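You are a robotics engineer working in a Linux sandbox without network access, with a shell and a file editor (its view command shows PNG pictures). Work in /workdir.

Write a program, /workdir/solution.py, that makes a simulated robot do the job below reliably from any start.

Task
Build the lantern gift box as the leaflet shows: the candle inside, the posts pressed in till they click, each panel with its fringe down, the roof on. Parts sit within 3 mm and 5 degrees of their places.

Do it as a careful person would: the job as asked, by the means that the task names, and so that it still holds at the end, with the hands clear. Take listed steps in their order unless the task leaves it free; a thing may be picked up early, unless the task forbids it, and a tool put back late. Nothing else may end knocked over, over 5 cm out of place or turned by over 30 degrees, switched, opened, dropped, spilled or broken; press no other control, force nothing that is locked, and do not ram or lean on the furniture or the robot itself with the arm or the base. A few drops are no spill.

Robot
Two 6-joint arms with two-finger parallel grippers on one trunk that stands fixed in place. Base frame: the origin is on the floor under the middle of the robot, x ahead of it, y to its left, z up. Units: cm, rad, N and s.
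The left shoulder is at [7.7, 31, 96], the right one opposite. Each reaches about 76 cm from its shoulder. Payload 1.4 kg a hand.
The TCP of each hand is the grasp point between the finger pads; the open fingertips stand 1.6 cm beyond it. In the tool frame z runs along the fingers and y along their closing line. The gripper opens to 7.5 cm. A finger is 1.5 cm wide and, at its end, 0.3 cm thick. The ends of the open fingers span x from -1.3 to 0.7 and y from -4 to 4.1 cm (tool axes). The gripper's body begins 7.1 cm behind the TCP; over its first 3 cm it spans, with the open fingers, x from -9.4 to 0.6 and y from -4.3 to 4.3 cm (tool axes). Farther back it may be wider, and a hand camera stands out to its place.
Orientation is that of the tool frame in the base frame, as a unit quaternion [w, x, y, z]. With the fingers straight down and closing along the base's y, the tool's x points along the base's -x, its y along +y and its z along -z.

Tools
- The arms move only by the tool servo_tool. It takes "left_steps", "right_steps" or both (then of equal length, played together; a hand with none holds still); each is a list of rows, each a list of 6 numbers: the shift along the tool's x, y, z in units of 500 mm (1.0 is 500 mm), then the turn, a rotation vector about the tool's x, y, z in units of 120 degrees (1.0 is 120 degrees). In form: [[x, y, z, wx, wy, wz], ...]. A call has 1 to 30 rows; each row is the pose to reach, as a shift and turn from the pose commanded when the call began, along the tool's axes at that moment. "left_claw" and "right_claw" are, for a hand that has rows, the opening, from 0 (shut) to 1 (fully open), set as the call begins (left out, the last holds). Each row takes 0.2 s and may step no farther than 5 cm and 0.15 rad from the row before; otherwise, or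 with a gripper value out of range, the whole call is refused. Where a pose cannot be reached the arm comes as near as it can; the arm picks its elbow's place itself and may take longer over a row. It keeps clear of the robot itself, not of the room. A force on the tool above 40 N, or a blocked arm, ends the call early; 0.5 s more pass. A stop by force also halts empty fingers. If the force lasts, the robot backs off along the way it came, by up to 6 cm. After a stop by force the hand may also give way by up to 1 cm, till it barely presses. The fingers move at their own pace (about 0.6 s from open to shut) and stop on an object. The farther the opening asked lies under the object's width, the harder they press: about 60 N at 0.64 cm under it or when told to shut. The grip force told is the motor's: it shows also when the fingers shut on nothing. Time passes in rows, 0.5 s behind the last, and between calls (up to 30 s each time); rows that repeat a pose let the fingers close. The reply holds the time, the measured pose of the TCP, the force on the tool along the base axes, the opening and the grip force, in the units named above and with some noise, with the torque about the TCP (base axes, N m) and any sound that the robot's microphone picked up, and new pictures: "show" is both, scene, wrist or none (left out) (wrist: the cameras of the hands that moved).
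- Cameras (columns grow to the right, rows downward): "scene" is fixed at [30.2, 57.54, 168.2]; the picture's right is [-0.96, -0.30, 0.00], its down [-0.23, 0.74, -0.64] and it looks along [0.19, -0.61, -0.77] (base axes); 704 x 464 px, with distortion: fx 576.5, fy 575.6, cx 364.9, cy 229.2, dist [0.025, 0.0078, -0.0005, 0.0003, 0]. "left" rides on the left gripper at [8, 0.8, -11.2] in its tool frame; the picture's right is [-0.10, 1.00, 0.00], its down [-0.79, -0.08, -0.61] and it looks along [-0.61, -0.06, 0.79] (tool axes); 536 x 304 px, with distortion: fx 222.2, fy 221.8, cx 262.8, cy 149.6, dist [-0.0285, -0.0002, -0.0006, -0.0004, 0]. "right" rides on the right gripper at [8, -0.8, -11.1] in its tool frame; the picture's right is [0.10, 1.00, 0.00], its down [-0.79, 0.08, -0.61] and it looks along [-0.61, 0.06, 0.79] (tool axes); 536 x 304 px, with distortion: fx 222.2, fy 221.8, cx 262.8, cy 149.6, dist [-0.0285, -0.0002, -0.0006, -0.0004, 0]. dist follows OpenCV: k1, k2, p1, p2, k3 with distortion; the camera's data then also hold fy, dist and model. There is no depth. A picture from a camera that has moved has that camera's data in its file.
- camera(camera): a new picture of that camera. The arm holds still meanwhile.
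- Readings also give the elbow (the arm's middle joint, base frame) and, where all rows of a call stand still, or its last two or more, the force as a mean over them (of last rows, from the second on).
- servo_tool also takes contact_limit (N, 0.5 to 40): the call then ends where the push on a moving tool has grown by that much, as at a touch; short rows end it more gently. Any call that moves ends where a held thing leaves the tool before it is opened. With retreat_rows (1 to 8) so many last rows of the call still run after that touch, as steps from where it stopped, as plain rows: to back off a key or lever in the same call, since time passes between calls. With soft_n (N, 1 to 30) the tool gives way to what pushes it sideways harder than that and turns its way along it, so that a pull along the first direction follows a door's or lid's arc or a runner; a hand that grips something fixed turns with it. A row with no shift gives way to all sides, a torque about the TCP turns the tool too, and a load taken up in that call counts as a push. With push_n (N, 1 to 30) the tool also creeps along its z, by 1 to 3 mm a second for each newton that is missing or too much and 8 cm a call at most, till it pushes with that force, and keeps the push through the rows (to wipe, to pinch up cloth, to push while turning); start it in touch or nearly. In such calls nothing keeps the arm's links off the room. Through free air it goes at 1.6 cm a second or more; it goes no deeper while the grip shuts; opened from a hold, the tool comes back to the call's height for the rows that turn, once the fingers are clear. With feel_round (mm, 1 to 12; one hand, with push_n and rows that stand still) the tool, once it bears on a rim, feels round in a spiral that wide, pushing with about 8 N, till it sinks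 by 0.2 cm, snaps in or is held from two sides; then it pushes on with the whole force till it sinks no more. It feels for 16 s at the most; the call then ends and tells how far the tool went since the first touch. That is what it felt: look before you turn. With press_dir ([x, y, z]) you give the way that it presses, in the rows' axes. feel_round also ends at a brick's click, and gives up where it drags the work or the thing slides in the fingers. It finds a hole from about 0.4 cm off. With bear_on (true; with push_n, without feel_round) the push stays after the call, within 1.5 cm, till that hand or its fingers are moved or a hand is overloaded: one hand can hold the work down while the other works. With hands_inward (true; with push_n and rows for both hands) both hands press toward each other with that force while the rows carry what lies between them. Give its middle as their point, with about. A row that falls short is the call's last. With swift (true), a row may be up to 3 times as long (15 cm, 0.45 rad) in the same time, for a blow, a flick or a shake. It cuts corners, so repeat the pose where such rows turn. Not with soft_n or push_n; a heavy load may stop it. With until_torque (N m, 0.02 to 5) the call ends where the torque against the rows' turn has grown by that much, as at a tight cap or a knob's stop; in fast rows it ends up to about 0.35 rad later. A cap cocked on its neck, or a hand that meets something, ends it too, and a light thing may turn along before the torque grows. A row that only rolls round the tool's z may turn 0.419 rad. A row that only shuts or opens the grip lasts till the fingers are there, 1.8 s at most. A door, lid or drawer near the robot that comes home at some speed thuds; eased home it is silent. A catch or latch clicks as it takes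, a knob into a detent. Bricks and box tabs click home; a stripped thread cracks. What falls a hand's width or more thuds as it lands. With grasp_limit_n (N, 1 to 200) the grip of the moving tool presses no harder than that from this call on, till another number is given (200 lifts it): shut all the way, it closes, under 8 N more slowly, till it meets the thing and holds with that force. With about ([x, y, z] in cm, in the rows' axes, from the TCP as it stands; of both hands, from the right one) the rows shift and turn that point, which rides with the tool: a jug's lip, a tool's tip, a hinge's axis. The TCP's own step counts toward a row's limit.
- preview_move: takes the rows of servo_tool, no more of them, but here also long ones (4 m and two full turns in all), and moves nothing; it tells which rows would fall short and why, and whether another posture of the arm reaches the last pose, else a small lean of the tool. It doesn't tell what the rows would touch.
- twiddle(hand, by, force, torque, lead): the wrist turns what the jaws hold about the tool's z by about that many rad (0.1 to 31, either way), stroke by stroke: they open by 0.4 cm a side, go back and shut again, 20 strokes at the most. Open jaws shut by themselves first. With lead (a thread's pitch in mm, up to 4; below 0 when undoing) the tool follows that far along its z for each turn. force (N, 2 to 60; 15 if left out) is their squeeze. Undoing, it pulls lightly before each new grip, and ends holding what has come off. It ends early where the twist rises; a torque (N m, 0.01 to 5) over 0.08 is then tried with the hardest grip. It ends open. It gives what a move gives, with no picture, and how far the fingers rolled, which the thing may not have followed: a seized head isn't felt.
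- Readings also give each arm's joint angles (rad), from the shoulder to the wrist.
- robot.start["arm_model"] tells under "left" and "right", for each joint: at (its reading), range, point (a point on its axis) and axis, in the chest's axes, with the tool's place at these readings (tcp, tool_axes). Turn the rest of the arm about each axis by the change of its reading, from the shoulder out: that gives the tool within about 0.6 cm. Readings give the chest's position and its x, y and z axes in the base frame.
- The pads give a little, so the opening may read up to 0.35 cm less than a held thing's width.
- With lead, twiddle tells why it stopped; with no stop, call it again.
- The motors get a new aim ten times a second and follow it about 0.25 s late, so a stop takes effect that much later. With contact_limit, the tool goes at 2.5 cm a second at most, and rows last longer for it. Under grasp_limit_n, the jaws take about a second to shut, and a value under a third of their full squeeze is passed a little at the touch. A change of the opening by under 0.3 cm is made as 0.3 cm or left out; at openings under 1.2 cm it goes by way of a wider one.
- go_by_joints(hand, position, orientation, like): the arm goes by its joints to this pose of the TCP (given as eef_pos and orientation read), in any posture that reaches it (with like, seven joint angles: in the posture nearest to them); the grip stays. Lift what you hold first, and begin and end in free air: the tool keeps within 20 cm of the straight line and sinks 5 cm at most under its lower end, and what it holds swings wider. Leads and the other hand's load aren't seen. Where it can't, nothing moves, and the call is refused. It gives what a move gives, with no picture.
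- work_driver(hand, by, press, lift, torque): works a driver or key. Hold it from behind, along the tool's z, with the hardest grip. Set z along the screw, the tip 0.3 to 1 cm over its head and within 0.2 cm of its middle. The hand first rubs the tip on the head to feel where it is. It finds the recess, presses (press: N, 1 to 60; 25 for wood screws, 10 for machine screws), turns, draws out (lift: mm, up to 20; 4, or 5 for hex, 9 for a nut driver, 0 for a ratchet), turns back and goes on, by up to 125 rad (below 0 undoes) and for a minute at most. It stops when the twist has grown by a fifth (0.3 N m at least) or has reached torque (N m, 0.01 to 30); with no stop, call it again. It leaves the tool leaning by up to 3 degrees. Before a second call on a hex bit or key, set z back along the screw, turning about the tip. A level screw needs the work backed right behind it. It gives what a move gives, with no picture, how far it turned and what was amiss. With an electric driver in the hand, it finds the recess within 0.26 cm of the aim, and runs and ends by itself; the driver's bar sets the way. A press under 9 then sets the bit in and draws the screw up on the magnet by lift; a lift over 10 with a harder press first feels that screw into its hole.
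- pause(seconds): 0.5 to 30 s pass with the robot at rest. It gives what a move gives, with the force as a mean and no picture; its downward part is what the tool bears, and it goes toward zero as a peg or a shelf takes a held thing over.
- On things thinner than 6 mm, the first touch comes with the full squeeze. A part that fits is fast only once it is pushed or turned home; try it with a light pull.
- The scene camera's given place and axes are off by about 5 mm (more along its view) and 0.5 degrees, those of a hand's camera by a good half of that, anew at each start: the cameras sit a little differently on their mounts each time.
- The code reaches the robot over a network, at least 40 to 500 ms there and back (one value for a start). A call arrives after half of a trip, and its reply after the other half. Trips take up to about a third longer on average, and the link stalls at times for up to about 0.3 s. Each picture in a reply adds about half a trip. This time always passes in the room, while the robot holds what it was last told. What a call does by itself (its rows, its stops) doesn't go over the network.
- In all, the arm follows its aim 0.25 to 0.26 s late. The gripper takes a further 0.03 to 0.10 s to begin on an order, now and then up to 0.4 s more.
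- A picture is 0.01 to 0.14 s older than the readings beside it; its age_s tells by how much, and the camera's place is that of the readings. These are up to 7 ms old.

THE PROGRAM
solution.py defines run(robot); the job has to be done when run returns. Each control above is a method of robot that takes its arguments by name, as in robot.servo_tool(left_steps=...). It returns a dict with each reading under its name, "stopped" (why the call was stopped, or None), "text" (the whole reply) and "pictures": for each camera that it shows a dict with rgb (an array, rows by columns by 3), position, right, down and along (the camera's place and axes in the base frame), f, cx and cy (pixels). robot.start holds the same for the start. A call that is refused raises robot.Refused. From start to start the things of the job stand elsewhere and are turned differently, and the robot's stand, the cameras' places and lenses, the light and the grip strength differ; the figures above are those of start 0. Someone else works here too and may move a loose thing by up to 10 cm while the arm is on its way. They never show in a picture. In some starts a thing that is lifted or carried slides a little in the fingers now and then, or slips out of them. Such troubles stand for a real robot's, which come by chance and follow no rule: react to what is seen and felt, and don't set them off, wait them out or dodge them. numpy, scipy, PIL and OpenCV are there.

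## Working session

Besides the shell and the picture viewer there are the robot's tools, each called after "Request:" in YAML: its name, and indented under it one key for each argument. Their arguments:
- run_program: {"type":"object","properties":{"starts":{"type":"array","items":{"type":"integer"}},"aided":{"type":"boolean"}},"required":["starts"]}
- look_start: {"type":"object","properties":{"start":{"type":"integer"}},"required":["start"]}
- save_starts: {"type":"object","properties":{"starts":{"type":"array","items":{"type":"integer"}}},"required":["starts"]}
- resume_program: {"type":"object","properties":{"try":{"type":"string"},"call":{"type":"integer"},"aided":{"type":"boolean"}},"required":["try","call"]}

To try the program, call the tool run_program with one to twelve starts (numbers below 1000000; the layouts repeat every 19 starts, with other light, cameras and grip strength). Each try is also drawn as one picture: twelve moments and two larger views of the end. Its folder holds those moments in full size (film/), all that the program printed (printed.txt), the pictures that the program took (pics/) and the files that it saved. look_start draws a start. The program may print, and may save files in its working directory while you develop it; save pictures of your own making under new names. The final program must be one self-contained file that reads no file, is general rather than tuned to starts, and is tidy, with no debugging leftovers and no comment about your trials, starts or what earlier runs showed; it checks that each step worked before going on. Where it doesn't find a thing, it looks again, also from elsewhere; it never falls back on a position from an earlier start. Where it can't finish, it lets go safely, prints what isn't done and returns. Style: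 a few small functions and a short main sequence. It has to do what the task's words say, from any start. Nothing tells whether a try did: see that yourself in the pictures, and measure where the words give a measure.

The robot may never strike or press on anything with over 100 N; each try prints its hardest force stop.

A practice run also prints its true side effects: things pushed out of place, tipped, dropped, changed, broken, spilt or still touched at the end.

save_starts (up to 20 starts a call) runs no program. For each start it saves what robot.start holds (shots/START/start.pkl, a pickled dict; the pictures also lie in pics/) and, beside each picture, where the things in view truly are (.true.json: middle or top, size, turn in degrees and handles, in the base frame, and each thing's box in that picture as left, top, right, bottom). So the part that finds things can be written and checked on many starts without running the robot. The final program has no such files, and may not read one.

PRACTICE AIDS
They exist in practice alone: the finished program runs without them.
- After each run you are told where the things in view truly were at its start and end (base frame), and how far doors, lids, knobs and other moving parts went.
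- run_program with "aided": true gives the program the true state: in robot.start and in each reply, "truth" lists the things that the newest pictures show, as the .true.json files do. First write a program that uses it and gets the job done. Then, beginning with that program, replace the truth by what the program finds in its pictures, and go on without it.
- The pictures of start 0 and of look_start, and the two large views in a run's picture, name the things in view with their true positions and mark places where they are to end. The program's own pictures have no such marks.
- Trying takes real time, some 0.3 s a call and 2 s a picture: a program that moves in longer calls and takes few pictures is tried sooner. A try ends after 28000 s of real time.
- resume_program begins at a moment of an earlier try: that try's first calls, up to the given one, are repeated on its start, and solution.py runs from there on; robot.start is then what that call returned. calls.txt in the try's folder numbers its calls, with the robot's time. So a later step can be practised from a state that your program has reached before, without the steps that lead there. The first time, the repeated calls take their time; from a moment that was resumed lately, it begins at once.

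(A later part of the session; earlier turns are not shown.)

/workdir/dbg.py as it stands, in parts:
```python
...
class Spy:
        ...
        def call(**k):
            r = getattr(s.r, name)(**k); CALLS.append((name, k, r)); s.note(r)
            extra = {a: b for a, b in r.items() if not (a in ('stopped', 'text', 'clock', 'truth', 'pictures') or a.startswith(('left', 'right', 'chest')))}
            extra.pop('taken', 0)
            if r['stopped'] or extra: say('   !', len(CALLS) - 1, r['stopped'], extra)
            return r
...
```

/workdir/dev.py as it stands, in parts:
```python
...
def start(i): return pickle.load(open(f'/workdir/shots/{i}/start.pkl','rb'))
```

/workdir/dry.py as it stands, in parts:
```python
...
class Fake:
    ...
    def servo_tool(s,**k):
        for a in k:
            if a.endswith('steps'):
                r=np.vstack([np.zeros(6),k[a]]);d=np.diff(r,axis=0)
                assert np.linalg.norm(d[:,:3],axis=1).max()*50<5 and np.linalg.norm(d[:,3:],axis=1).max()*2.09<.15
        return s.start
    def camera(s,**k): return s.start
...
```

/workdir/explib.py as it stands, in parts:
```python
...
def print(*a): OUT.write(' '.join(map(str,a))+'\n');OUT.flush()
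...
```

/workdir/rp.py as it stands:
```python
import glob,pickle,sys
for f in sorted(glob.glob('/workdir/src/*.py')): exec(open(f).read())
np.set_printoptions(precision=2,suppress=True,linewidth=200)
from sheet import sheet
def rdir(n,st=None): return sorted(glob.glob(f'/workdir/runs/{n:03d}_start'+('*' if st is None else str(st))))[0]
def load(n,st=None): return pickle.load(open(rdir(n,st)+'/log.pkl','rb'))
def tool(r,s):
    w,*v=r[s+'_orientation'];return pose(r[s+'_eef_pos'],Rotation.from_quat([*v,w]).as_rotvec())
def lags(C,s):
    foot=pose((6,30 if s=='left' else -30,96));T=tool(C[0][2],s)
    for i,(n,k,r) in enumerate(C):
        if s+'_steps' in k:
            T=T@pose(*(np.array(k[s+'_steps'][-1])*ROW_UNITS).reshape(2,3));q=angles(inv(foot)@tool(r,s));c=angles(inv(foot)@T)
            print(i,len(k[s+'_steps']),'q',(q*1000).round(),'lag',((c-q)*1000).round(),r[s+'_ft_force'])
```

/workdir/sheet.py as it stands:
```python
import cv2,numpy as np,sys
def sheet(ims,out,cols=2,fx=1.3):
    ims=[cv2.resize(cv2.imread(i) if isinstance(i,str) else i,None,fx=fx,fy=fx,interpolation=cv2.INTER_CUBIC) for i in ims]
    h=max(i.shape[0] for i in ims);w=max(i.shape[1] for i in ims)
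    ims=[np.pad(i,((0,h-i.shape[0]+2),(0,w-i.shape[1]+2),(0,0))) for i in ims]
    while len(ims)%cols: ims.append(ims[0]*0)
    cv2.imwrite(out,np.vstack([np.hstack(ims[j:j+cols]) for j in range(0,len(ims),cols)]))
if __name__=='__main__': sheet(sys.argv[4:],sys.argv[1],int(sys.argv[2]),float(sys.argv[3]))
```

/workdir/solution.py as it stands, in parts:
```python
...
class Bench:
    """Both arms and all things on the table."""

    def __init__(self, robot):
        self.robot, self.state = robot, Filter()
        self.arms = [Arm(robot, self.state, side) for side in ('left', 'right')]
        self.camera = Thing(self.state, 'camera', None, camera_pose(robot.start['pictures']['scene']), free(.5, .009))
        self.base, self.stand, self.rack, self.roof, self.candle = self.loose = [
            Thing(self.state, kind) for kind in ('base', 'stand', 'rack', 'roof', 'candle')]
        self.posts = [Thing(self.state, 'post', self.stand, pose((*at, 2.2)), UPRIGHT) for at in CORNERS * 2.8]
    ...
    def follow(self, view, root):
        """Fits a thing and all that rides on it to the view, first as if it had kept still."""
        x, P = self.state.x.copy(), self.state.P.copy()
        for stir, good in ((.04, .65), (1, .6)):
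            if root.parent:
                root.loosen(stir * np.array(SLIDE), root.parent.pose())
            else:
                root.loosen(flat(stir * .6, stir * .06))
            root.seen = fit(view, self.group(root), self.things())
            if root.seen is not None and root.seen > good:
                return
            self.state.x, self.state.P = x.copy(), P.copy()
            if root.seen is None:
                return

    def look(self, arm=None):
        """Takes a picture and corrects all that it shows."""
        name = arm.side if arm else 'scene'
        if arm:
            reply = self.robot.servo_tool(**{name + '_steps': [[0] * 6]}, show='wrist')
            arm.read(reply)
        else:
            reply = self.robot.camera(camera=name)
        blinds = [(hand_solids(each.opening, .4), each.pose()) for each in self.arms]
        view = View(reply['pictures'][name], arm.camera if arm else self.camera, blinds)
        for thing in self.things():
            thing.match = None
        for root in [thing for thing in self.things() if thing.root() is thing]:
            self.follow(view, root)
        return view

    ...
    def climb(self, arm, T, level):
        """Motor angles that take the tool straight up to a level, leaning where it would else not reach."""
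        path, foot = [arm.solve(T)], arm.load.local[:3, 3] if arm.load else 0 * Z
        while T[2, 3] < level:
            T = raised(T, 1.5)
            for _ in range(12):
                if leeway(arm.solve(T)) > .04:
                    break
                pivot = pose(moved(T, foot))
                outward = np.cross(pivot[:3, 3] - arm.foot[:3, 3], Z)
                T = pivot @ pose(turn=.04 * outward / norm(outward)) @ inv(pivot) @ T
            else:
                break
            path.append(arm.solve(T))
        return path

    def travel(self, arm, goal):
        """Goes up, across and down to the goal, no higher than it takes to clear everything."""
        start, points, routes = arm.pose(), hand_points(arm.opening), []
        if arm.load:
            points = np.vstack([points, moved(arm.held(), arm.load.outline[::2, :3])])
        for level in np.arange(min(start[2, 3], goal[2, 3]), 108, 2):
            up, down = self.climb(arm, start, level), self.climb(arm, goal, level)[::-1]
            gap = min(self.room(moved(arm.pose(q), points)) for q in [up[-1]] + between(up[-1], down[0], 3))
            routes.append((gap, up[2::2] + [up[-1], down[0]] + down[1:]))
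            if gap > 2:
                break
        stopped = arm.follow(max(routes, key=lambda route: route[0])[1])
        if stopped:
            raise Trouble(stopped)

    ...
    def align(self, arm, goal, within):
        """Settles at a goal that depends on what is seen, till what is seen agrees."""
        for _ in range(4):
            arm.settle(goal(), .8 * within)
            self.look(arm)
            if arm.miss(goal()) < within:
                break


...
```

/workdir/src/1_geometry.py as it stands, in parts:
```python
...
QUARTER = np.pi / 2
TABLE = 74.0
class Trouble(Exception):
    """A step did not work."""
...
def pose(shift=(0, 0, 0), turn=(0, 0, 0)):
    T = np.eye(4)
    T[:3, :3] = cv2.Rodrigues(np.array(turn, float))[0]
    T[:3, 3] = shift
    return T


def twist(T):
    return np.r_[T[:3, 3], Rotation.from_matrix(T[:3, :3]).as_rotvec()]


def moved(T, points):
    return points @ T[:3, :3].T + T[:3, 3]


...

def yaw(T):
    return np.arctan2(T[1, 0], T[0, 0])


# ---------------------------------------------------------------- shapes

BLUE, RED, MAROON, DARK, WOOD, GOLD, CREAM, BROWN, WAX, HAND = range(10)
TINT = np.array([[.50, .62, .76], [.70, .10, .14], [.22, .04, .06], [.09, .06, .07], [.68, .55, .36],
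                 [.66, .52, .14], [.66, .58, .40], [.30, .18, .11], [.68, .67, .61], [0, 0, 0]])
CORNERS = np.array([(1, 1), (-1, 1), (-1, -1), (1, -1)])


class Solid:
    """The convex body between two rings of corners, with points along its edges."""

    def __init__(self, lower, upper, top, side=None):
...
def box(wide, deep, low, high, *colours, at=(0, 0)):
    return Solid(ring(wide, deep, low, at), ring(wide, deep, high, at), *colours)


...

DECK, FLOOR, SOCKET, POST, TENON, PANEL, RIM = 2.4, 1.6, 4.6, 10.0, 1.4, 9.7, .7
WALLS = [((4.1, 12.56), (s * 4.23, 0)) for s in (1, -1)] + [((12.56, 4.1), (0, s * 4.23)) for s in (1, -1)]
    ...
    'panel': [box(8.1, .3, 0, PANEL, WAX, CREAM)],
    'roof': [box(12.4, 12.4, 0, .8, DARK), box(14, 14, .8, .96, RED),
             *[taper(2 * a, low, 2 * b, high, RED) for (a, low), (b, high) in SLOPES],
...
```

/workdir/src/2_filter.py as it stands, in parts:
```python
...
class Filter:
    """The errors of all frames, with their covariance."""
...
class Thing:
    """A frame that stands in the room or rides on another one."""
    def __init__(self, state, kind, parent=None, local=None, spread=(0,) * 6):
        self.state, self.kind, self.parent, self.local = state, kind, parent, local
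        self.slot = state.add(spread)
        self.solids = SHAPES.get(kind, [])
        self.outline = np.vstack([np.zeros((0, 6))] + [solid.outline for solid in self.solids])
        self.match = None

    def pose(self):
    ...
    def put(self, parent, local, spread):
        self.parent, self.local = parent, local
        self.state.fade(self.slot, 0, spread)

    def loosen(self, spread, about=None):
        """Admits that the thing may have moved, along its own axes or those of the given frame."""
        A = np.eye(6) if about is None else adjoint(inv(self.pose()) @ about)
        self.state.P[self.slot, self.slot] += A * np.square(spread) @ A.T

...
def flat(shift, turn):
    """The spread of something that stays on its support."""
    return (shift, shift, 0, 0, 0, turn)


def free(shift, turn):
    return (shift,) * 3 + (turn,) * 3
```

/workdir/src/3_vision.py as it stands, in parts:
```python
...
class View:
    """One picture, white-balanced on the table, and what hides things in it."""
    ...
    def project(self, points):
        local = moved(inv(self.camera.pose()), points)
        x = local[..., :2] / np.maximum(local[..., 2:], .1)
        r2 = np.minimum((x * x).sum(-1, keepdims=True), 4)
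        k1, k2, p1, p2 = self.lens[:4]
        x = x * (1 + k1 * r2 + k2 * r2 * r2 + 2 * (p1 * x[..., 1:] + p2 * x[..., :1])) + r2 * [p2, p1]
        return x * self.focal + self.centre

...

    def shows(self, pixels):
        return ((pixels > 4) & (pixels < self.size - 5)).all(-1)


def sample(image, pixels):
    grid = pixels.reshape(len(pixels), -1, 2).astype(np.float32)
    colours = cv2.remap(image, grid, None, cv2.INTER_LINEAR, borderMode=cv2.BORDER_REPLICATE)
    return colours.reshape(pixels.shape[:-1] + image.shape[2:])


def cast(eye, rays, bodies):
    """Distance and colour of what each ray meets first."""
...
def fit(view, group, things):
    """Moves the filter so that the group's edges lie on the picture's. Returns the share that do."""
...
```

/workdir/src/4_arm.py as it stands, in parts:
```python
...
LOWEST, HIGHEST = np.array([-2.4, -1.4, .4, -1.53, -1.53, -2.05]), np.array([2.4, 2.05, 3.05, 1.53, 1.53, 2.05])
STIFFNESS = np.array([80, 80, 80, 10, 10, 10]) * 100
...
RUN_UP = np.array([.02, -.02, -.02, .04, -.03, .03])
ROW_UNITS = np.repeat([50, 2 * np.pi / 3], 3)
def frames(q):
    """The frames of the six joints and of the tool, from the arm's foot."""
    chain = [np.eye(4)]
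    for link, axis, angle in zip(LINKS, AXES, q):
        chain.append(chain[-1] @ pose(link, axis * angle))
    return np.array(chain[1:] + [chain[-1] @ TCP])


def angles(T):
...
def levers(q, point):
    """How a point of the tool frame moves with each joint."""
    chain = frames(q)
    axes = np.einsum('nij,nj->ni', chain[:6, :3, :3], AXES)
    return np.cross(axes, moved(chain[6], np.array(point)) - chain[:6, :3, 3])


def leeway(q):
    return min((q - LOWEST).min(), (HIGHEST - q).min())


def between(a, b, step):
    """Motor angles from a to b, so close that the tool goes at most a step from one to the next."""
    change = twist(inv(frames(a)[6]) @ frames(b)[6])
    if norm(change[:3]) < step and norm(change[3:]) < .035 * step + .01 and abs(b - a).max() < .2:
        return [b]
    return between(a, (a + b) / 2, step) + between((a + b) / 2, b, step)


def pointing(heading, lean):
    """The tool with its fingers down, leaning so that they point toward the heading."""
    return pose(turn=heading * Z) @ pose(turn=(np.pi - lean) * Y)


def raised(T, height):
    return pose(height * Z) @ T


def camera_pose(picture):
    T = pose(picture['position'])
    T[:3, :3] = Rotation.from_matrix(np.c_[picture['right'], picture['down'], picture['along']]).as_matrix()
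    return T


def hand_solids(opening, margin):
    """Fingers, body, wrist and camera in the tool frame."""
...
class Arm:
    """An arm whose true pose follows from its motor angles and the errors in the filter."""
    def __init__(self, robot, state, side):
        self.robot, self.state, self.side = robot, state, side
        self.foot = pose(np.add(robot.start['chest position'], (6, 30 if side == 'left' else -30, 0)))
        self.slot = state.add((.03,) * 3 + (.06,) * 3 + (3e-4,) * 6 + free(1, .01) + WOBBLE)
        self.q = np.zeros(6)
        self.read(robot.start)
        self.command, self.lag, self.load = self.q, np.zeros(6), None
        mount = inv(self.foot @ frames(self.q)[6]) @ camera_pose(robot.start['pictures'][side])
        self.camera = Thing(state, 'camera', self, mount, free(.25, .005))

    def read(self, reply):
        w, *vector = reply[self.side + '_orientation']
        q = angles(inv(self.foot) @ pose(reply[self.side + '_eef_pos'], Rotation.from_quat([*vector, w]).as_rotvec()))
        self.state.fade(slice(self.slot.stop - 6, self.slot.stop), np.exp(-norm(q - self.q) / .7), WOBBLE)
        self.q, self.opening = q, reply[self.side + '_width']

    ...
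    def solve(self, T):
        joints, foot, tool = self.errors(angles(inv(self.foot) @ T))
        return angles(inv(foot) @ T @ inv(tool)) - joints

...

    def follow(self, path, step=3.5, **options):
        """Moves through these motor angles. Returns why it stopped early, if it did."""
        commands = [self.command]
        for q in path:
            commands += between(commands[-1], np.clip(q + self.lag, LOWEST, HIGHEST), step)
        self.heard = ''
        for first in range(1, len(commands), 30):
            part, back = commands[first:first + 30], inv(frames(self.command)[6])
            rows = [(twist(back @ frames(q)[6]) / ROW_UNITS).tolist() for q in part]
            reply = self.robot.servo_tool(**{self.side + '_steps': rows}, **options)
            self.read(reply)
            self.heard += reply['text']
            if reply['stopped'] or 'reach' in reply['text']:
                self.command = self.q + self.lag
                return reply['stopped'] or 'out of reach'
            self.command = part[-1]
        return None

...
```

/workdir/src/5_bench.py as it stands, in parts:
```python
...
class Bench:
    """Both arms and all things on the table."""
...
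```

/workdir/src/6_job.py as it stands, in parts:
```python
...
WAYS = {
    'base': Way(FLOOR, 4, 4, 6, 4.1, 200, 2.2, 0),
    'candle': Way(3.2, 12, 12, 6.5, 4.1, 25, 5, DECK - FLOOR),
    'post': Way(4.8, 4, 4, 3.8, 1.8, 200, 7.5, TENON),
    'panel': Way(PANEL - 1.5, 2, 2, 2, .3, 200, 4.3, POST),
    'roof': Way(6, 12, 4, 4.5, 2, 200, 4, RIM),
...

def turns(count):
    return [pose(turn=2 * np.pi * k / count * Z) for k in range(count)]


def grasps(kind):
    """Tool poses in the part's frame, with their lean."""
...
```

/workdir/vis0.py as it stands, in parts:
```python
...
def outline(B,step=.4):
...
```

```bash
cd /workdir; python - <<'EOF'
s=open('src/1_geometry.py').read()
s=s.replace('''TINT = np.array([[.50, .62, .76], [.70, .10, .14], [.22, .04, .06], [.09, .06, .07], [.68, .55, .36],
                 [.66, .52, .14], [.66, .58, .40], [.30, .18, .11], [.68, .67, .61], [0, 0, 0]])
''','''TINT = np.array([[.50, .62, .76], [.62, .11, .15], [.26, .04, .07], [.09, .06, .07], [.66, .56, .42],
                 [.62, .48, .17], [.52, .42, .30], [.31, .20, .12], [.68, .67, .62], [0, 0, 0]])
LATITUDE = np.array([.08, .6, .6, .5, .14, .4, .22, .2, .1, 1])
''').replace('10.0, 1.4, 9.7, .7','10.0, 1.4, 9.7, .8').replace("box(12.4, 12.4, 0, .8, DARK), box(14, 14, .8, .96, RED)","box(12.4, 12.4, 0, RIM, DARK), box(14, 14, RIM, .96, RED)")
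s=s.replace('''def yaw(T):
    return np.arctan2(T[1, 0], T[0, 0])
''','''def yaw(T):
    return np.arctan2(T[1, 0], T[0, 0])


def raised(T, height):
    return pose(height * Z) @ T


def turns(count, whole=2 * np.pi):
    return [pose(turn=whole * k / count * Z) for k in range(count)]


def grid(xs, ys):
    return np.array([(x, y, 0) for x in xs for y in ys])
''')
open('src/1_geometry.py','w').write(s)
s=open('src/4_arm.py').read()
s=s.replace('''def raised(T, height):
    return pose(height * Z) @ T


''','')
open('src/4_arm.py','w').write(s)
s=open('src/3_vision.py').read()
s=s.replace('''    def shows(self, pixels):
        return ((pixels > 4) & (pixels < self.size - 5)).all(-1)
''','''    def shows(self, pixels):
        return ((pixels > 4) & (pixels < self.size - 5)).all(-1)

    def likeness(self, pixels, colours):
        """From 0 to 1: how like these colours the picture is at these pixels."""
        ratio = np.log((sample(self.soft, pixels) + .06) / (TINT[colours] + .06))
        hue = np.square(np.diff(ratio)).sum(-1) / LATITUDE[colours] ** 2
        return np.exp(-(hue + (ratio.mean(-1) / .6) ** 2) / 2)
''')
s+='''

def agreement(view, bodies, T, shifts):
    """How well the picture's colours agree with these bodies standing on the table at T, for each shift."""
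    corners = np.vstack([moved(local, solid.corners) for solids, local in bodies for solid in solids])
    cloud = np.random.default_rng(0).uniform(corners.min(0) - (2, 2, 0), corners.max(0) + (2, 2, 0), (400, 3))
    eye = view.camera.pose()[:3, 3]
    rays = moved(T, cloud) - eye
    rays /= norm(rays, axis=1, keepdims=True)
    depth, colours = cast(eye, rays, [(solids, T @ local) for solids, local in bodies])
    depth = np.minimum(depth, (eye[2] - TABLE) / np.maximum(-rays[:, 2], .01))
    pixels = view.project(eye + rays * depth[:, None] + shifts[:, None])
    like = np.where(view.shows(pixels), view.likeness(pixels, colours), .2)
    weights = (colours != BLUE) / np.sqrt(np.bincount(colours)[colours])
    return like @ weights / (weights.sum() + 1e-9) * (.5 + like[:, colours == BLUE].mean(1) / 2)


def search(view, bodies, cells, period):
    """The poses on the table at which these bodies look most like the picture, best first."""
    def best(places, angles, steps):
        shifts, found = grid(steps, steps), []
        for place in places:
            poses = [pose(place) @ turn for turn in turns(angles, period)]
            scores = np.array([agreement(view, bodies, T, shifts) for T in poses])
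            k, shift = np.unravel_index(scores.argmax(), scores.shape)
            found.append((scores.max(), pose(shifts[shift]) @ poses[k]))
        return sorted(found, key=lambda hit: -hit[0])

    coarse = best(cells[view.shows(view.project(cells))], 2, np.arange(-6, 6, 1.5))
    return best([T[:3, 3] for _, T in coarse[:4]], int(period / .2), np.arange(-2.1, 2.2, .7))
'''
open('src/3_vision.py','w').write(s)
EOF
cat > t3.py <<'EOF'
exec(open('rp.py').read())
import json,time
NAMES = dict(base='lantern base', stand='lantern post', rack='lantern panel', roof='lantern roof', candle='battery candle')
class R: pass
for st in range(19):
    r=R();r.start=pickle.load(open(f'shots/{st}/start.pkl','rb'));b=Bench(r)
    T=sum([json.load(open(f))['things'] for f in glob.glob(f'shots/{st}/pics/*.true.json')],[])
    v=View(r.start['pictures']['scene'],b.camera,[]);line=f'{st:2d} ';t0=time.time()
    for root in b.loose:
        bodies=[(root.solids,np.eye(4))]+[(t.solids,t.local) for t in b.posts+b.panels if t.parent is root]
        F=search(v,bodies,grid(np.arange(32,72,11),np.arange(-50,56,11))+TABLE*Z,np.pi if root.kind=='rack' else .3 if root.kind=='candle' else QUARTER)
        L={tuple(t['centre']):t for t in T if t['name']==NAMES[root.kind]};c=np.mean(list(L),0) if L else np.zeros(3)
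        e=[norm(P[:2,3]-c[:2]) for s,P in F];per=180 if root.kind=='rack' else 90
        ye=(np.degrees(yaw(F[0][1]))-list(L.values())[0]['yaw']+per/2)%per-per/2 if L and root.kind!='candle' else 0
        wrong=max([s for (s,P),x in zip(F,e) if x>5],default=0)
        line+=f'| {root.kind[:2]} {F[0][0]:.2f} e{e[0]:4.1f} y{ye:3.0f} w{wrong:.2f}'
    print(line,'%.1fs'%(time.time()-t0))
EOF
python t3.py
```

```text
Traceback (most recent call last):
  File "/workdir/t3.py", line 11, in <module>
    F=search(v,bodies,grid(np.arange(32,72,11),np.arange(-50,56,11))+TABLE*Z,np.pi if root.kind=='rack' else .3 if root.kind=='candle' else QUARTER)
  File "<string>", line 202, in search
  File "<string>", line 196, in best
TypeError: turns() takes 1 positional argument but 2 were given
```

```bash
cd /workdir; python - <<'EOF'
s=open('src/6_job.py').read()
s=s.replace('''def turns(count):
    return [pose(turn=2 * np.pi * k / count * Z) for k in range(count)]


''','')
open('src/6_job.py','w').write(s)
EOF
python t3.py
```

```text
 0 | ba 0.65 e 0.8 y -4 w0.36| st 0.61 e 0.9 y  8 w0.24| ra 0.48 e 0.7 y  1 w0.00| ro 0.56 e 1.0 y -3 w0.52| ca 0.59 e 0.7 y  0 w0.29 2.0s
 1 | ba 0.63 e 1.1 y -2 w0.37| st 0.59 e 0.4 y -3 w0.00| ra 0.43 e 0.4 y  3 w0.26| ro 0.55 e46.0 y-14 w0.55| ca 0.50 e 0.9 y  0 w0.32 2.5s
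 2 | ba 0.54 e 1.3 y -4 w0.34| st 0.57 e 1.5 y -4 w0.32| ra 0.45 e 1.1 y -5 w0.28| ro 0.45 e 1.2 y  2 w0.44| ca 0.56 e 0.8 y  0 w0.29 1.8s
 3 | ba 0.59 e 1.6 y  1 w0.31| st 0.50 e 1.6 y -1 w0.23| ra 0.54 e 2.2 y  1 w0.31| ro 0.63 e48.1 y -6 w0.63| ca 0.37 e 0.8 y  0 w0.32 2.4s
 4 | ba 0.61 e 0.5 y  1 w0.31| st 0.56 e 0.3 y -1 w0.00| ra 0.49 e 1.1 y  8 w0.31| ro 0.49 e37.7 y -2 w0.49| ca 0.53 e 0.4 y  0 w0.26 2.2s
 5 | ba 0.39 e 1.2 y -6 w0.33| st 0.50 e 1.2 y  3 w0.00| ra 0.56 e 0.9 y  0 w0.30| ro 0.53 e 1.0 y  2 w0.00| ca 0.51 e 1.0 y  0 w0.35 2.1s
 6 | ba 0.56 e 0.7 y  1 w0.19| st 0.49 e 0.4 y  6 w0.27| ra 0.48 e 0.1 y  3 w0.00| ro 0.57 e32.9 y-25 w0.57| ca 0.53 e 0.4 y  0 w0.00 2.4s
 7 | ba 0.57 e 1.2 y -1 w0.00| st 0.47 e 1.4 y -7 w0.34| ra 0.39 e 0.8 y -2 w0.21| ro 0.46 e30.7 y 43 w0.46| ca 0.60 e 1.2 y  0 w0.31 2.4s
 8 | ba 0.33 e30.8 y 11 w0.33| st 0.59 e 1.4 y -3 w0.29| ra 0.26 e30.1 y-31 w0.26| ro 0.51 e 2.0 y  0 w0.29| ca 0.55 e 1.1 y  0 w0.28 2.3s
 9 | ba 0.37 e 0.6 y  2 w0.25| st 0.34 e 1.9 y  1 w0.27| ra 0.47 e 1.4 y  6 w0.31| ro 0.27 e46.9 y  4 w0.27| ca 0.47 e 1.6 y  0 w0.19 2.3s
10 | ba 0.60 e 0.9 y  6 w0.40| st 0.66 e 0.9 y -1 w0.00| ra 0.46 e 0.7 y -3 w0.28| ro 0.56 e 1.4 y -1 w0.52| ca 0.54 e 0.6 y  0 w0.33 2.3s
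11 | ba 0.61 e 0.6 y -0 w0.31| st 0.46 e 0.7 y  8 w0.28| ra 0.45 e 0.8 y -4 w0.27| ro 0.55 e41.0 y 30 w0.55| ca 0.55 e 1.0 y  0 w0.19 2.4s
12 | ba 0.53 e 0.9 y  5 w0.38| st 0.62 e 0.9 y  1 w0.36| ra 0.24 e40.0 y 29 w0.24| ro 0.52 e 1.1 y -5 w0.42| ca 0.66 e 1.3 y  0 w0.00 1.9s
13 | ba 0.19 e 3.2 y-11 w0.17| st 0.52 e 0.5 y  4 w0.32| ra 0.38 e 4.4 y-62 w0.00| ro 0.16 e 1.3 y  8 w0.14| ca 0.51 e 0.5 y  0 w0.25 2.3s
14 | ba 0.61 e 1.3 y -7 w0.36| st 0.57 e 1.4 y  3 w0.28| ra 0.46 e 1.8 y -2 w0.26| ro 0.54 e35.6 y-31 w0.54| ca 0.46 e 2.1 y  0 w0.35 2.2s
15 | ba 0.62 e 1.2 y  4 w0.36| st 0.63 e 1.4 y -1 w0.00| ra 0.44 e 1.9 y  3 w0.35| ro 0.52 e36.5 y 38 w0.52| ca 0.61 e 1.5 y  0 w0.26 2.2s
16 | ba 0.50 e 1.4 y -1 w0.28| st 0.53 e 1.1 y  2 w0.30| ra 0.47 e 1.7 y -4 w0.24| ro 0.41 e34.6 y  3 w0.41| ca 0.49 e 1.7 y  0 w0.00 2.1s
17 | ba 0.34 e 1.9 y  4 w0.33| st 0.55 e 2.3 y  0 w0.00| ra 0.32 e 1.7 y -3 w0.25| ro 0.50 e 2.7 y 22 w0.31| ca 0.18 e27.0 y  0 w0.18 2.3s
18 | ba 0.55 e 2.0 y -5 w0.37| st 0.61 e 0.9 y -5 w0.00| ra 0.44 e 1.1 y  2 w0.27| ro 0.53 e 1.6 y  4 w0.43| ca 0.44 e 1.8 y  0 w0.20 2.3s
```

```bash
cd /workdir; cp -r src src_old; python - <<'EOF'
s=open('src/2_filter.py').read()
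s=s.replace("        self.match = None\n","        self.match = self.seen = None\n        self.lost = local is None\n")
s=s.replace("        self.parent, self.local = parent, local\n        self.state.fade","        self.parent, self.local, self.lost = parent, local, False\n        self.state.fade")
open('src/2_filter.py','w').write(s)

s=open('src/4_arm.py').read()
i=s.index('    def follow(')
s=s[:i]+'''    def call(self, rows, **options):
        """Sends rows to the robot. Returns why it stopped early, if it did."""
        reply = self.robot.servo_tool(**{self.side + '_steps': rows}, **options)
        self.read(reply)
        self.reply = reply
        self.snapped |= 'snap' in reply.get('heard', '')
        stopped = reply['stopped'] or ('out of reach' if 'reach' in reply['text'] else None)
        if stopped:
            self.command = self.q if 'measured' in stopped else self.q + self.lag
        if self.load and self.opening < .4 * WAYS[self.load.kind].width and not options.get(self.side + '_claw'):
            raise Trouble(f'the {self.load.kind} slipped out')
        return stopped

    def follow(self, path, step=3.5, **options):
        """Moves through these motor angles. Returns why it stopped early, if it did."""
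        commands = [self.command]
        for q in path:
            commands += between(commands[-1], np.clip(q + self.lag, LOWEST, HIGHEST), step)
        for first in range(1, len(commands), 30):
            part, back = commands[first:first + 30], inv(frames(self.command)[6])
            self.command = part[-1]
            stopped = self.call([(twist(back @ frames(q)[6]) / ROW_UNITS).tolist() for q in part], **options)
            if stopped:
                return stopped
        return None

    def aim(self):
        return self.pose(self.command - self.lag)

    def line(self, T, step=1.5, **options):
        start = self.aim()
        change = twist(inv(start) @ T)
        count = int(norm(change[:3]) / 1.2) + 1
        path = [self.solve(start @ pose(*(change * (i + 1) / count).reshape(2, 3))) for i in range(count)]
        return self.follow(path, step, **options)

    def held(self):
        return inv(self.pose()) @ self.load.pose() if self.load else np.eye(4)

    def miss(self, T):
        """How far the foot of the load, or the empty grip, is from where it would be with the tool at T."""
        points = moved(self.held(), self.load.foot) if self.load else np.array([4 * Y, -4 * Y])
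        return norm((moved(T, points) - moved(self.pose(), points)) * (1, 1, .4), axis=1).max()

    def settle(self, T, within):
        """Comes to rest with every joint arriving from the same side, so that friction always acts alike."""
        q = self.solve(T)
        if leeway(q) < 0:
            raise Trouble('out of reach')
        for gain in (1, .7, .5):
            stopped = self.follow([q + RUN_UP * share for share in (1, 1, .6, .3, .1, 0, 0)])
            if stopped:
                raise Trouble(stopped)
            self.lag = np.clip(self.lag + gain * np.clip(q - self.q, -.02, .02), -.06, .06)
            if self.miss(T) < within:
                break

    def grip(self, opening, force=200):
        self.call([[0] * 6], **{self.side + '_claw': opening / 7.5}, grasp_limit_n=force)

    def press(self, force):
        """Presses the load down for a moment, by aiming beyond it with the springy joints."""
        give = -force * levers(self.q, self.held()[:3, 3])[:, 2] / STIFFNESS
        self.follow([self.q + share * give for share in (.5, 1, 1, 1, .5, 0)])

    def feel(self):
        """Feels round for the hole under the load."""
        self.call([[0] * 6] * 3, push_n=10, feel_round=12, press_dir=(-self.pose()[2, :3]).tolist())
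        self.command = self.q
'''
s=s.replace("self.command, self.lag, self.load = self.q, np.zeros(6), None","self.command, self.lag, self.load, self.snapped = self.q, np.zeros(6), None, False")
open('src/4_arm.py','w').write(s)
s=open('src/2_filter.py').read()
s=s.replace("        self.match = self.seen = None\n","        self.foot = np.array([corner for solid in self.solids[:1] for corner in solid.corners[:len(solid.corners) // 2]])\n        self.match = self.seen = None\n")
open('src/2_filter.py','w').write(s)
EOF
cat > src/5_bench.py <<'EOF'


# ---------------------------------------------------------------- the workbench: looking and moving about

UPRIGHT = free(.04, .006)
SLIDE = np.array([.6, .1, .6, .03, .15, .04])
HAND_CAMERA = box(6, 5, -15, -9, HAND, at=(8.5, 0))
CELLS = grid(np.arange(30, 72, 11), np.arange(-50, 56, 11)) + TABLE * Z
LOOKOUTS = [(30, 30, -.3), (32, 16, -.9), (36, 12, .1), (30, 38, .3), (22, 24, -.2), (38, 28, -.6), (24, 8, -.6)]
Fit = namedtuple('Fit', 'score share local x P')


class Bench:
    """Both arms and all things on the table."""

    def __init__(self, robot):
        self.robot, self.state = robot, Filter()
        self.arms = [Arm(robot, self.state, side) for side in ('left', 'right')]
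        self.camera = Thing(self.state, 'camera', None, camera_pose(robot.start['pictures']['scene']), free(.5, .009))
        self.base, self.stand, self.rack, self.roof, self.candle = self.loose = [
            Thing(self.state, kind) for kind in ('base', 'stand', 'rack', 'roof', 'candle')]
        self.posts = [Thing(self.state, 'post', self.stand, pose((x, y, 2.2)), UPRIGHT) for x, y in CORNERS * 2.8]
        self.panels = [Thing(self.state, 'panel', self.rack, pose((0, y, .8)), UPRIGHT) for y in (-5.55, -1.85, 1.85, 5.55)]
        self.all, self.busy = self.loose + self.posts + self.panels, list(self.arms)

    def things(self):
        return [thing for thing in self.all if not thing.root().lost]

    def group(self, root):
        return [thing for thing in self.all if thing.root() is root]

    def trial(self, view, root, spread, T=None, handicap=0):
        """What a fit would give if the thing had moved so much, or stood at T."""
        x, P, local, lost = self.state.x.copy(), self.state.P.copy(), root.local, root.lost
        if T is None:
            root.loosen(spread, root.parent and root.parent.pose())
        else:
            root.put(None, T, spread)
        share = fit(view, self.group(root), self.things())
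        result = Fit((share or 0) - handicap, share, root.local, self.state.x, self.state.P)
        self.state.x, self.state.P, root.local, root.lost = x, P, local, lost
        return result

    def elsewhere(self, view, root):
        """Trials at the free places where the picture looks like the thing."""
        bodies = [(thing.solids, np.eye(4) if thing is root else thing.local) for thing in self.group(root)]
        others = [thing.pose()[:2, 3] for thing in self.things() if thing.parent is None and thing is not root]
        cells = CELLS if root.local is None else CELLS[norm(CELLS - root.pose()[:3, 3], axis=1) < 25]
        return [self.trial(view, root, flat(1, .1), T, .25) for score, T in search(view, bodies, cells, PERIOD[root.kind])
                if score > .3 and all(norm(T[:2, 3] - other) > 6 for other in others)]

    def follow(self, view, root):
        """Fits a thing and all that rides on it to the view, first as if it had kept still."""
        trials, bare = [], 1
        if not root.lost:
            spread = SLIDE if root.parent else np.array(flat(.6, .06))
            trials, bare = [self.trial(view, root, .04 * spread)], view.bare(self.group(root))
            if trials[0].share is None:
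                return
            if trials[0].share < .75:
                trials.append(self.trial(view, root, spread, handicap=.05))
        if not root.parent and bare > .12 and all(trial.score < .6 for trial in trials):
            trials += self.elsewhere(view, root)
        best = max(trials, key=lambda trial: trial.score, default=None)
        if best and best.score > .4:
            root.lost, (_, root.seen, root.local, self.state.x, self.state.P) = False, best
        elif not root.parent and bare > .5:
            root.lost = True

    def look(self, arm=None):
        """Takes a picture and corrects all that it shows."""
        if arm:
            arm.call([[0] * 6], show='wrist')
        picture = arm.reply['pictures'][arm.side] if arm else self.robot.camera(camera='scene')['pictures']['scene']
        blinds = [(hand_solids(each.opening, .4), each.pose()) for each in self.arms]
        view = View(picture, arm.camera if arm else self.camera, blinds)
        for root in sorted((thing for thing in self.all if thing.root() is thing), key=lambda thing: thing.lost):
            root.seen = None
            self.follow(view, root)
        return view

    def survey(self, arm, lookouts):
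        side = np.sign(arm.foot[1, 3])
        for x, y, heading in lookouts:
            self.travel(arm, pose((x, side * y, 98)) @ pointing(side * heading, .35))
            self.look(arm)

    def locate(self, thing):
        """Looks for a lost thing from everywhere."""
        if thing.lost:
            self.rest()
            self.look()
        for arm, lookout in product(self.arms, LOOKOUTS):
            if thing.lost:
                self.survey(arm, [lookout])
        if thing.lost:
            raise Trouble(f'the {thing.kind} is nowhere to be seen')

    def room(self, points, ignore=()):
        """How far these points are from all things on the table."""
        gaps = [9]
        for thing in self.things():
            if thing not in ignore and thing.root().parent is None:
                local = moved(inv(thing.pose()), points)
                local = local[norm(local, axis=1) < 16]
                gaps += [(local @ s.planes[:, :3].T + s.planes[:, 3]).max(1).min() for s in thing.solids if len(local)]
        return min(gaps)

    def travel(self, arm, goal):
        """Goes up, across and down to the goal, no higher than it takes to clear everything."""
        self.rest(but=arm)
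        start, points, routes = arm.aim(), hand_points(arm.opening), []
        if arm.load:
            points = np.vstack([points, moved(arm.held(), arm.load.outline[::2, :3])])
        for level in max(start[2, 3], goal[2, 3]) + np.arange(0, 22, 2):
            up, down = climb(arm, start, level), climb(arm, goal, level)[::-1]
            sweep = [moved(arm.pose(q), points) for q in [up[-1]] + between(up[-1], down[0], 3)]
            gap = min(min(self.room(at), at[:, 2].min() - TABLE + 1) for at in sweep)
            routes.append((gap, up[2::2] + [up[-1], down[0]] + down[1:]))
            if gap > 2:
                break
        self.busy = list({*self.busy, arm})
        stopped = arm.follow(max(routes, key=lambda route: route[0])[1])
        if stopped:
            raise Trouble(stopped)

    def rest(self, but=None):
        """Parks the arms at the sides."""
        busy, self.busy = [arm for arm in self.arms if arm in self.busy], []
        for arm in busy:
            if arm is not but:
                outward = pose(turn=.95 * np.sign(arm.foot[1, 3]) * Z)
                self.travel(arm, arm.foot @ outward @ pose((27, 0, 4)) @ pointing(0, .35))
                self.busy = []

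    def align(self, arm, goal, within):
        """Settles at a goal that depends on what is seen, till what is seen agrees."""
        for _ in range(4):
            arm.settle(goal(), within)
            self.look(arm)
            if arm.miss(goal()) < within:
                break


def climb(arm, T, level):
    """Motor angles that take the tool straight up to a level, leaning where it would else not reach."""
    path, foot = [arm.solve(T)], arm.held()[:3, 3]
    while T[2, 3] < level - .5:
        T = raised(T, 1.5)
        for _ in range(12):
            if leeway(arm.solve(T)) > .04:
                break
            pivot = pose(moved(T, foot))
            outward = np.cross(pivot[:3, 3] - arm.foot[:3, 3], Z)
            T = pivot @ pose(turn=.04 * outward / norm(outward)) @ inv(pivot) @ T
        else:
            break
        path.append(arm.solve(T))
    return path


def hand_points(opening):
    return np.vstack([solid.outline[::4, :3] for solid in hand_solids(opening, 0) + [HAND_CAMERA]])
EOF
python - <<'EOF'
s=open('/workdir/src/3_vision.py').read()
s=s.replace('''        return np.exp(-(hue + (ratio.mean(-1) / .6) ** 2) / 2)
''','''        return np.exp(-(hue + (ratio.mean(-1) / .6) ** 2) / 2)

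    def bare(self, things):
        """The share of these things at which the picture shows the bare table."""
        pixels = self.project(np.vstack([moved(thing.pose(), .75 * solid.outline[:, :3] + .25 * solid.corners.mean(0))
                                         for thing in things for solid in thing.solids]))
        pixels = pixels[self.shows(pixels)]
        return (self.likeness(pixels, BLUE) > .4).mean() if len(pixels) else 0
''')
open('/workdir/src/3_vision.py','w').write(s)
s=open('/workdir/src/1_geometry.py').read()
s+="PERIOD = {'base': QUARTER, 'stand': QUARTER, 'rack': np.pi, 'candle': .3, 'post': QUARTER, 'panel': np.pi, 'roof': QUARTER}\n"
open('/workdir/src/1_geometry.py','w').write(s)
EOF
cat > t3.py <<'EOF'
exec(open('rp.py').read())
import json,time
NAMES = dict(base='lantern base', stand='lantern post', rack='lantern panel', roof='lantern roof', candle='battery candle')
class R:
    def camera(s,camera): return s.start
for st in range(19):
    r=R();r.start=pickle.load(open(f'shots/{st}/start.pkl','rb'));b=Bench(r)
    T=sum([json.load(open(f))['things'] for f in glob.glob(f'shots/{st}/pics/*.true.json')],[])
    line=f'{st:2d} ';t0=time.time();b.look()
    for root in b.loose:
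        if root.lost: line+='|'+' '*17;continue
        L={tuple(t['centre']):t for t in T if t['name']==NAMES[root.kind]};c=np.mean(list(L),0) if L else np.zeros(3)
        per=180 if root.kind=='rack' else 90;P=root.pose()
        ye=(np.degrees(yaw(P))-list(L.values())[0]['yaw']+per/2)%per-per/2 if L and root.kind!='candle' else 0
        line+=f'| {root.kind[:2]} {root.seen:.2f} {norm(P[:2,3]-c[:2]):4.1f} {ye:3.0f}'
    print(line,'%.1fs'%(time.time()-t0))
EOF
python t3.py
```

```text
 0 | ba 0.96  0.5  -1| st 0.97  0.7  -1| ra 0.93  0.5  -1| ro 0.91  0.8   0| ca 0.90  0.6   0 3.2s
 1 | ba 0.84  1.0  -0| st 0.98  1.3  -0| ra 0.89  0.8  -1| ro 0.93  1.3   0| ca 0.91  1.0   0 3.5s
 2 | ba 0.99  0.7  -1| st 0.91  0.9  -1| ra 0.93  0.5  -0| ro 0.85  1.0  -0| ca 0.77  0.5   0 3.0s
 3 | ba 0.99  2.5   0| st 0.97  2.7  -0| ra 0.88  2.6   2| ro 0.95  3.0   0| ca 1.00  2.6   0 3.3s
 4 | ba 0.92  0.3  -1| st 0.96  0.3  -1| ra 0.90  0.3   0| ro 0.88  0.3  -1| ca 0.88  0.4   0 3.4s
 5 | ba 0.99  1.0   0| st 0.98  0.9   0| ra 1.00  0.8  -0| ro 0.89  1.2  -0| ca 0.91  0.8   0 3.1s
 6 | ba 0.99  0.8   0| st 0.99  0.6  -0| ra 0.97  0.8   0|                 | ca 0.97  0.9   0 2.9s
 7 | ba 0.91  0.3  -0| st 0.98  0.3  -0| ra 0.93  0.3  -0|                 | ca 0.94  0.3   0 3.0s
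 8 | ba 0.88  1.4  -0| st 0.97  1.6  -0|                 | ro 0.96  1.6   0| ca 0.96  1.2   0 2.8s
 9 | ba 0.96  1.0  -1| st 0.86  0.9  -1| ra 0.94  1.2  -0|                 | ca 0.95  1.1   0 2.7s
10 | ba 0.92  0.4   0| st 0.97  0.5   0| ra 0.95  0.3   0| ro 0.86  0.7   0| ca 0.90  0.1   0 3.0s
11 | ba 0.98  0.7  -0| st 0.99  0.7   1| ra 0.96  0.7  -0| ro 0.86  0.8   0| ca 0.97  0.7   0 3.3s
12 | ba 0.96  0.5  -1| st 0.94  0.5  -0|                 | ro 0.86  0.4   0| ca 0.93  0.6   0 2.8s
13 |                 | st 0.96  0.2   0| ra 0.82  0.4  -0|                 | ca 0.95  0.4   0 2.9s
14 | ba 0.97  1.4  -0| st 0.96  1.4   0| ra 0.94  1.4  -0| ro 0.88  1.3   0| ca 0.95  1.4   0 3.3s
15 | ba 0.94  1.0   0| st 0.98  1.0   0| ra 0.98  1.0   0| ro 0.88  1.0  -0| ca 0.84  0.9   0 3.3s
16 | ba 0.84  0.7   0| st 0.99  0.7   1| ra 0.93  0.8  -1| ro 0.95  0.7   1|                  2.7s
17 | ba 0.93  2.0   0| st 0.99  2.3   0| ra 0.80  2.1   0|                 |                  3.1s
18 | ba 0.92  0.9  -1| st 0.98  0.9  -1| ra 0.74  0.7  -1| ro 0.89  0.9  -1| ca 0.90  0.9   0 3.4s
```

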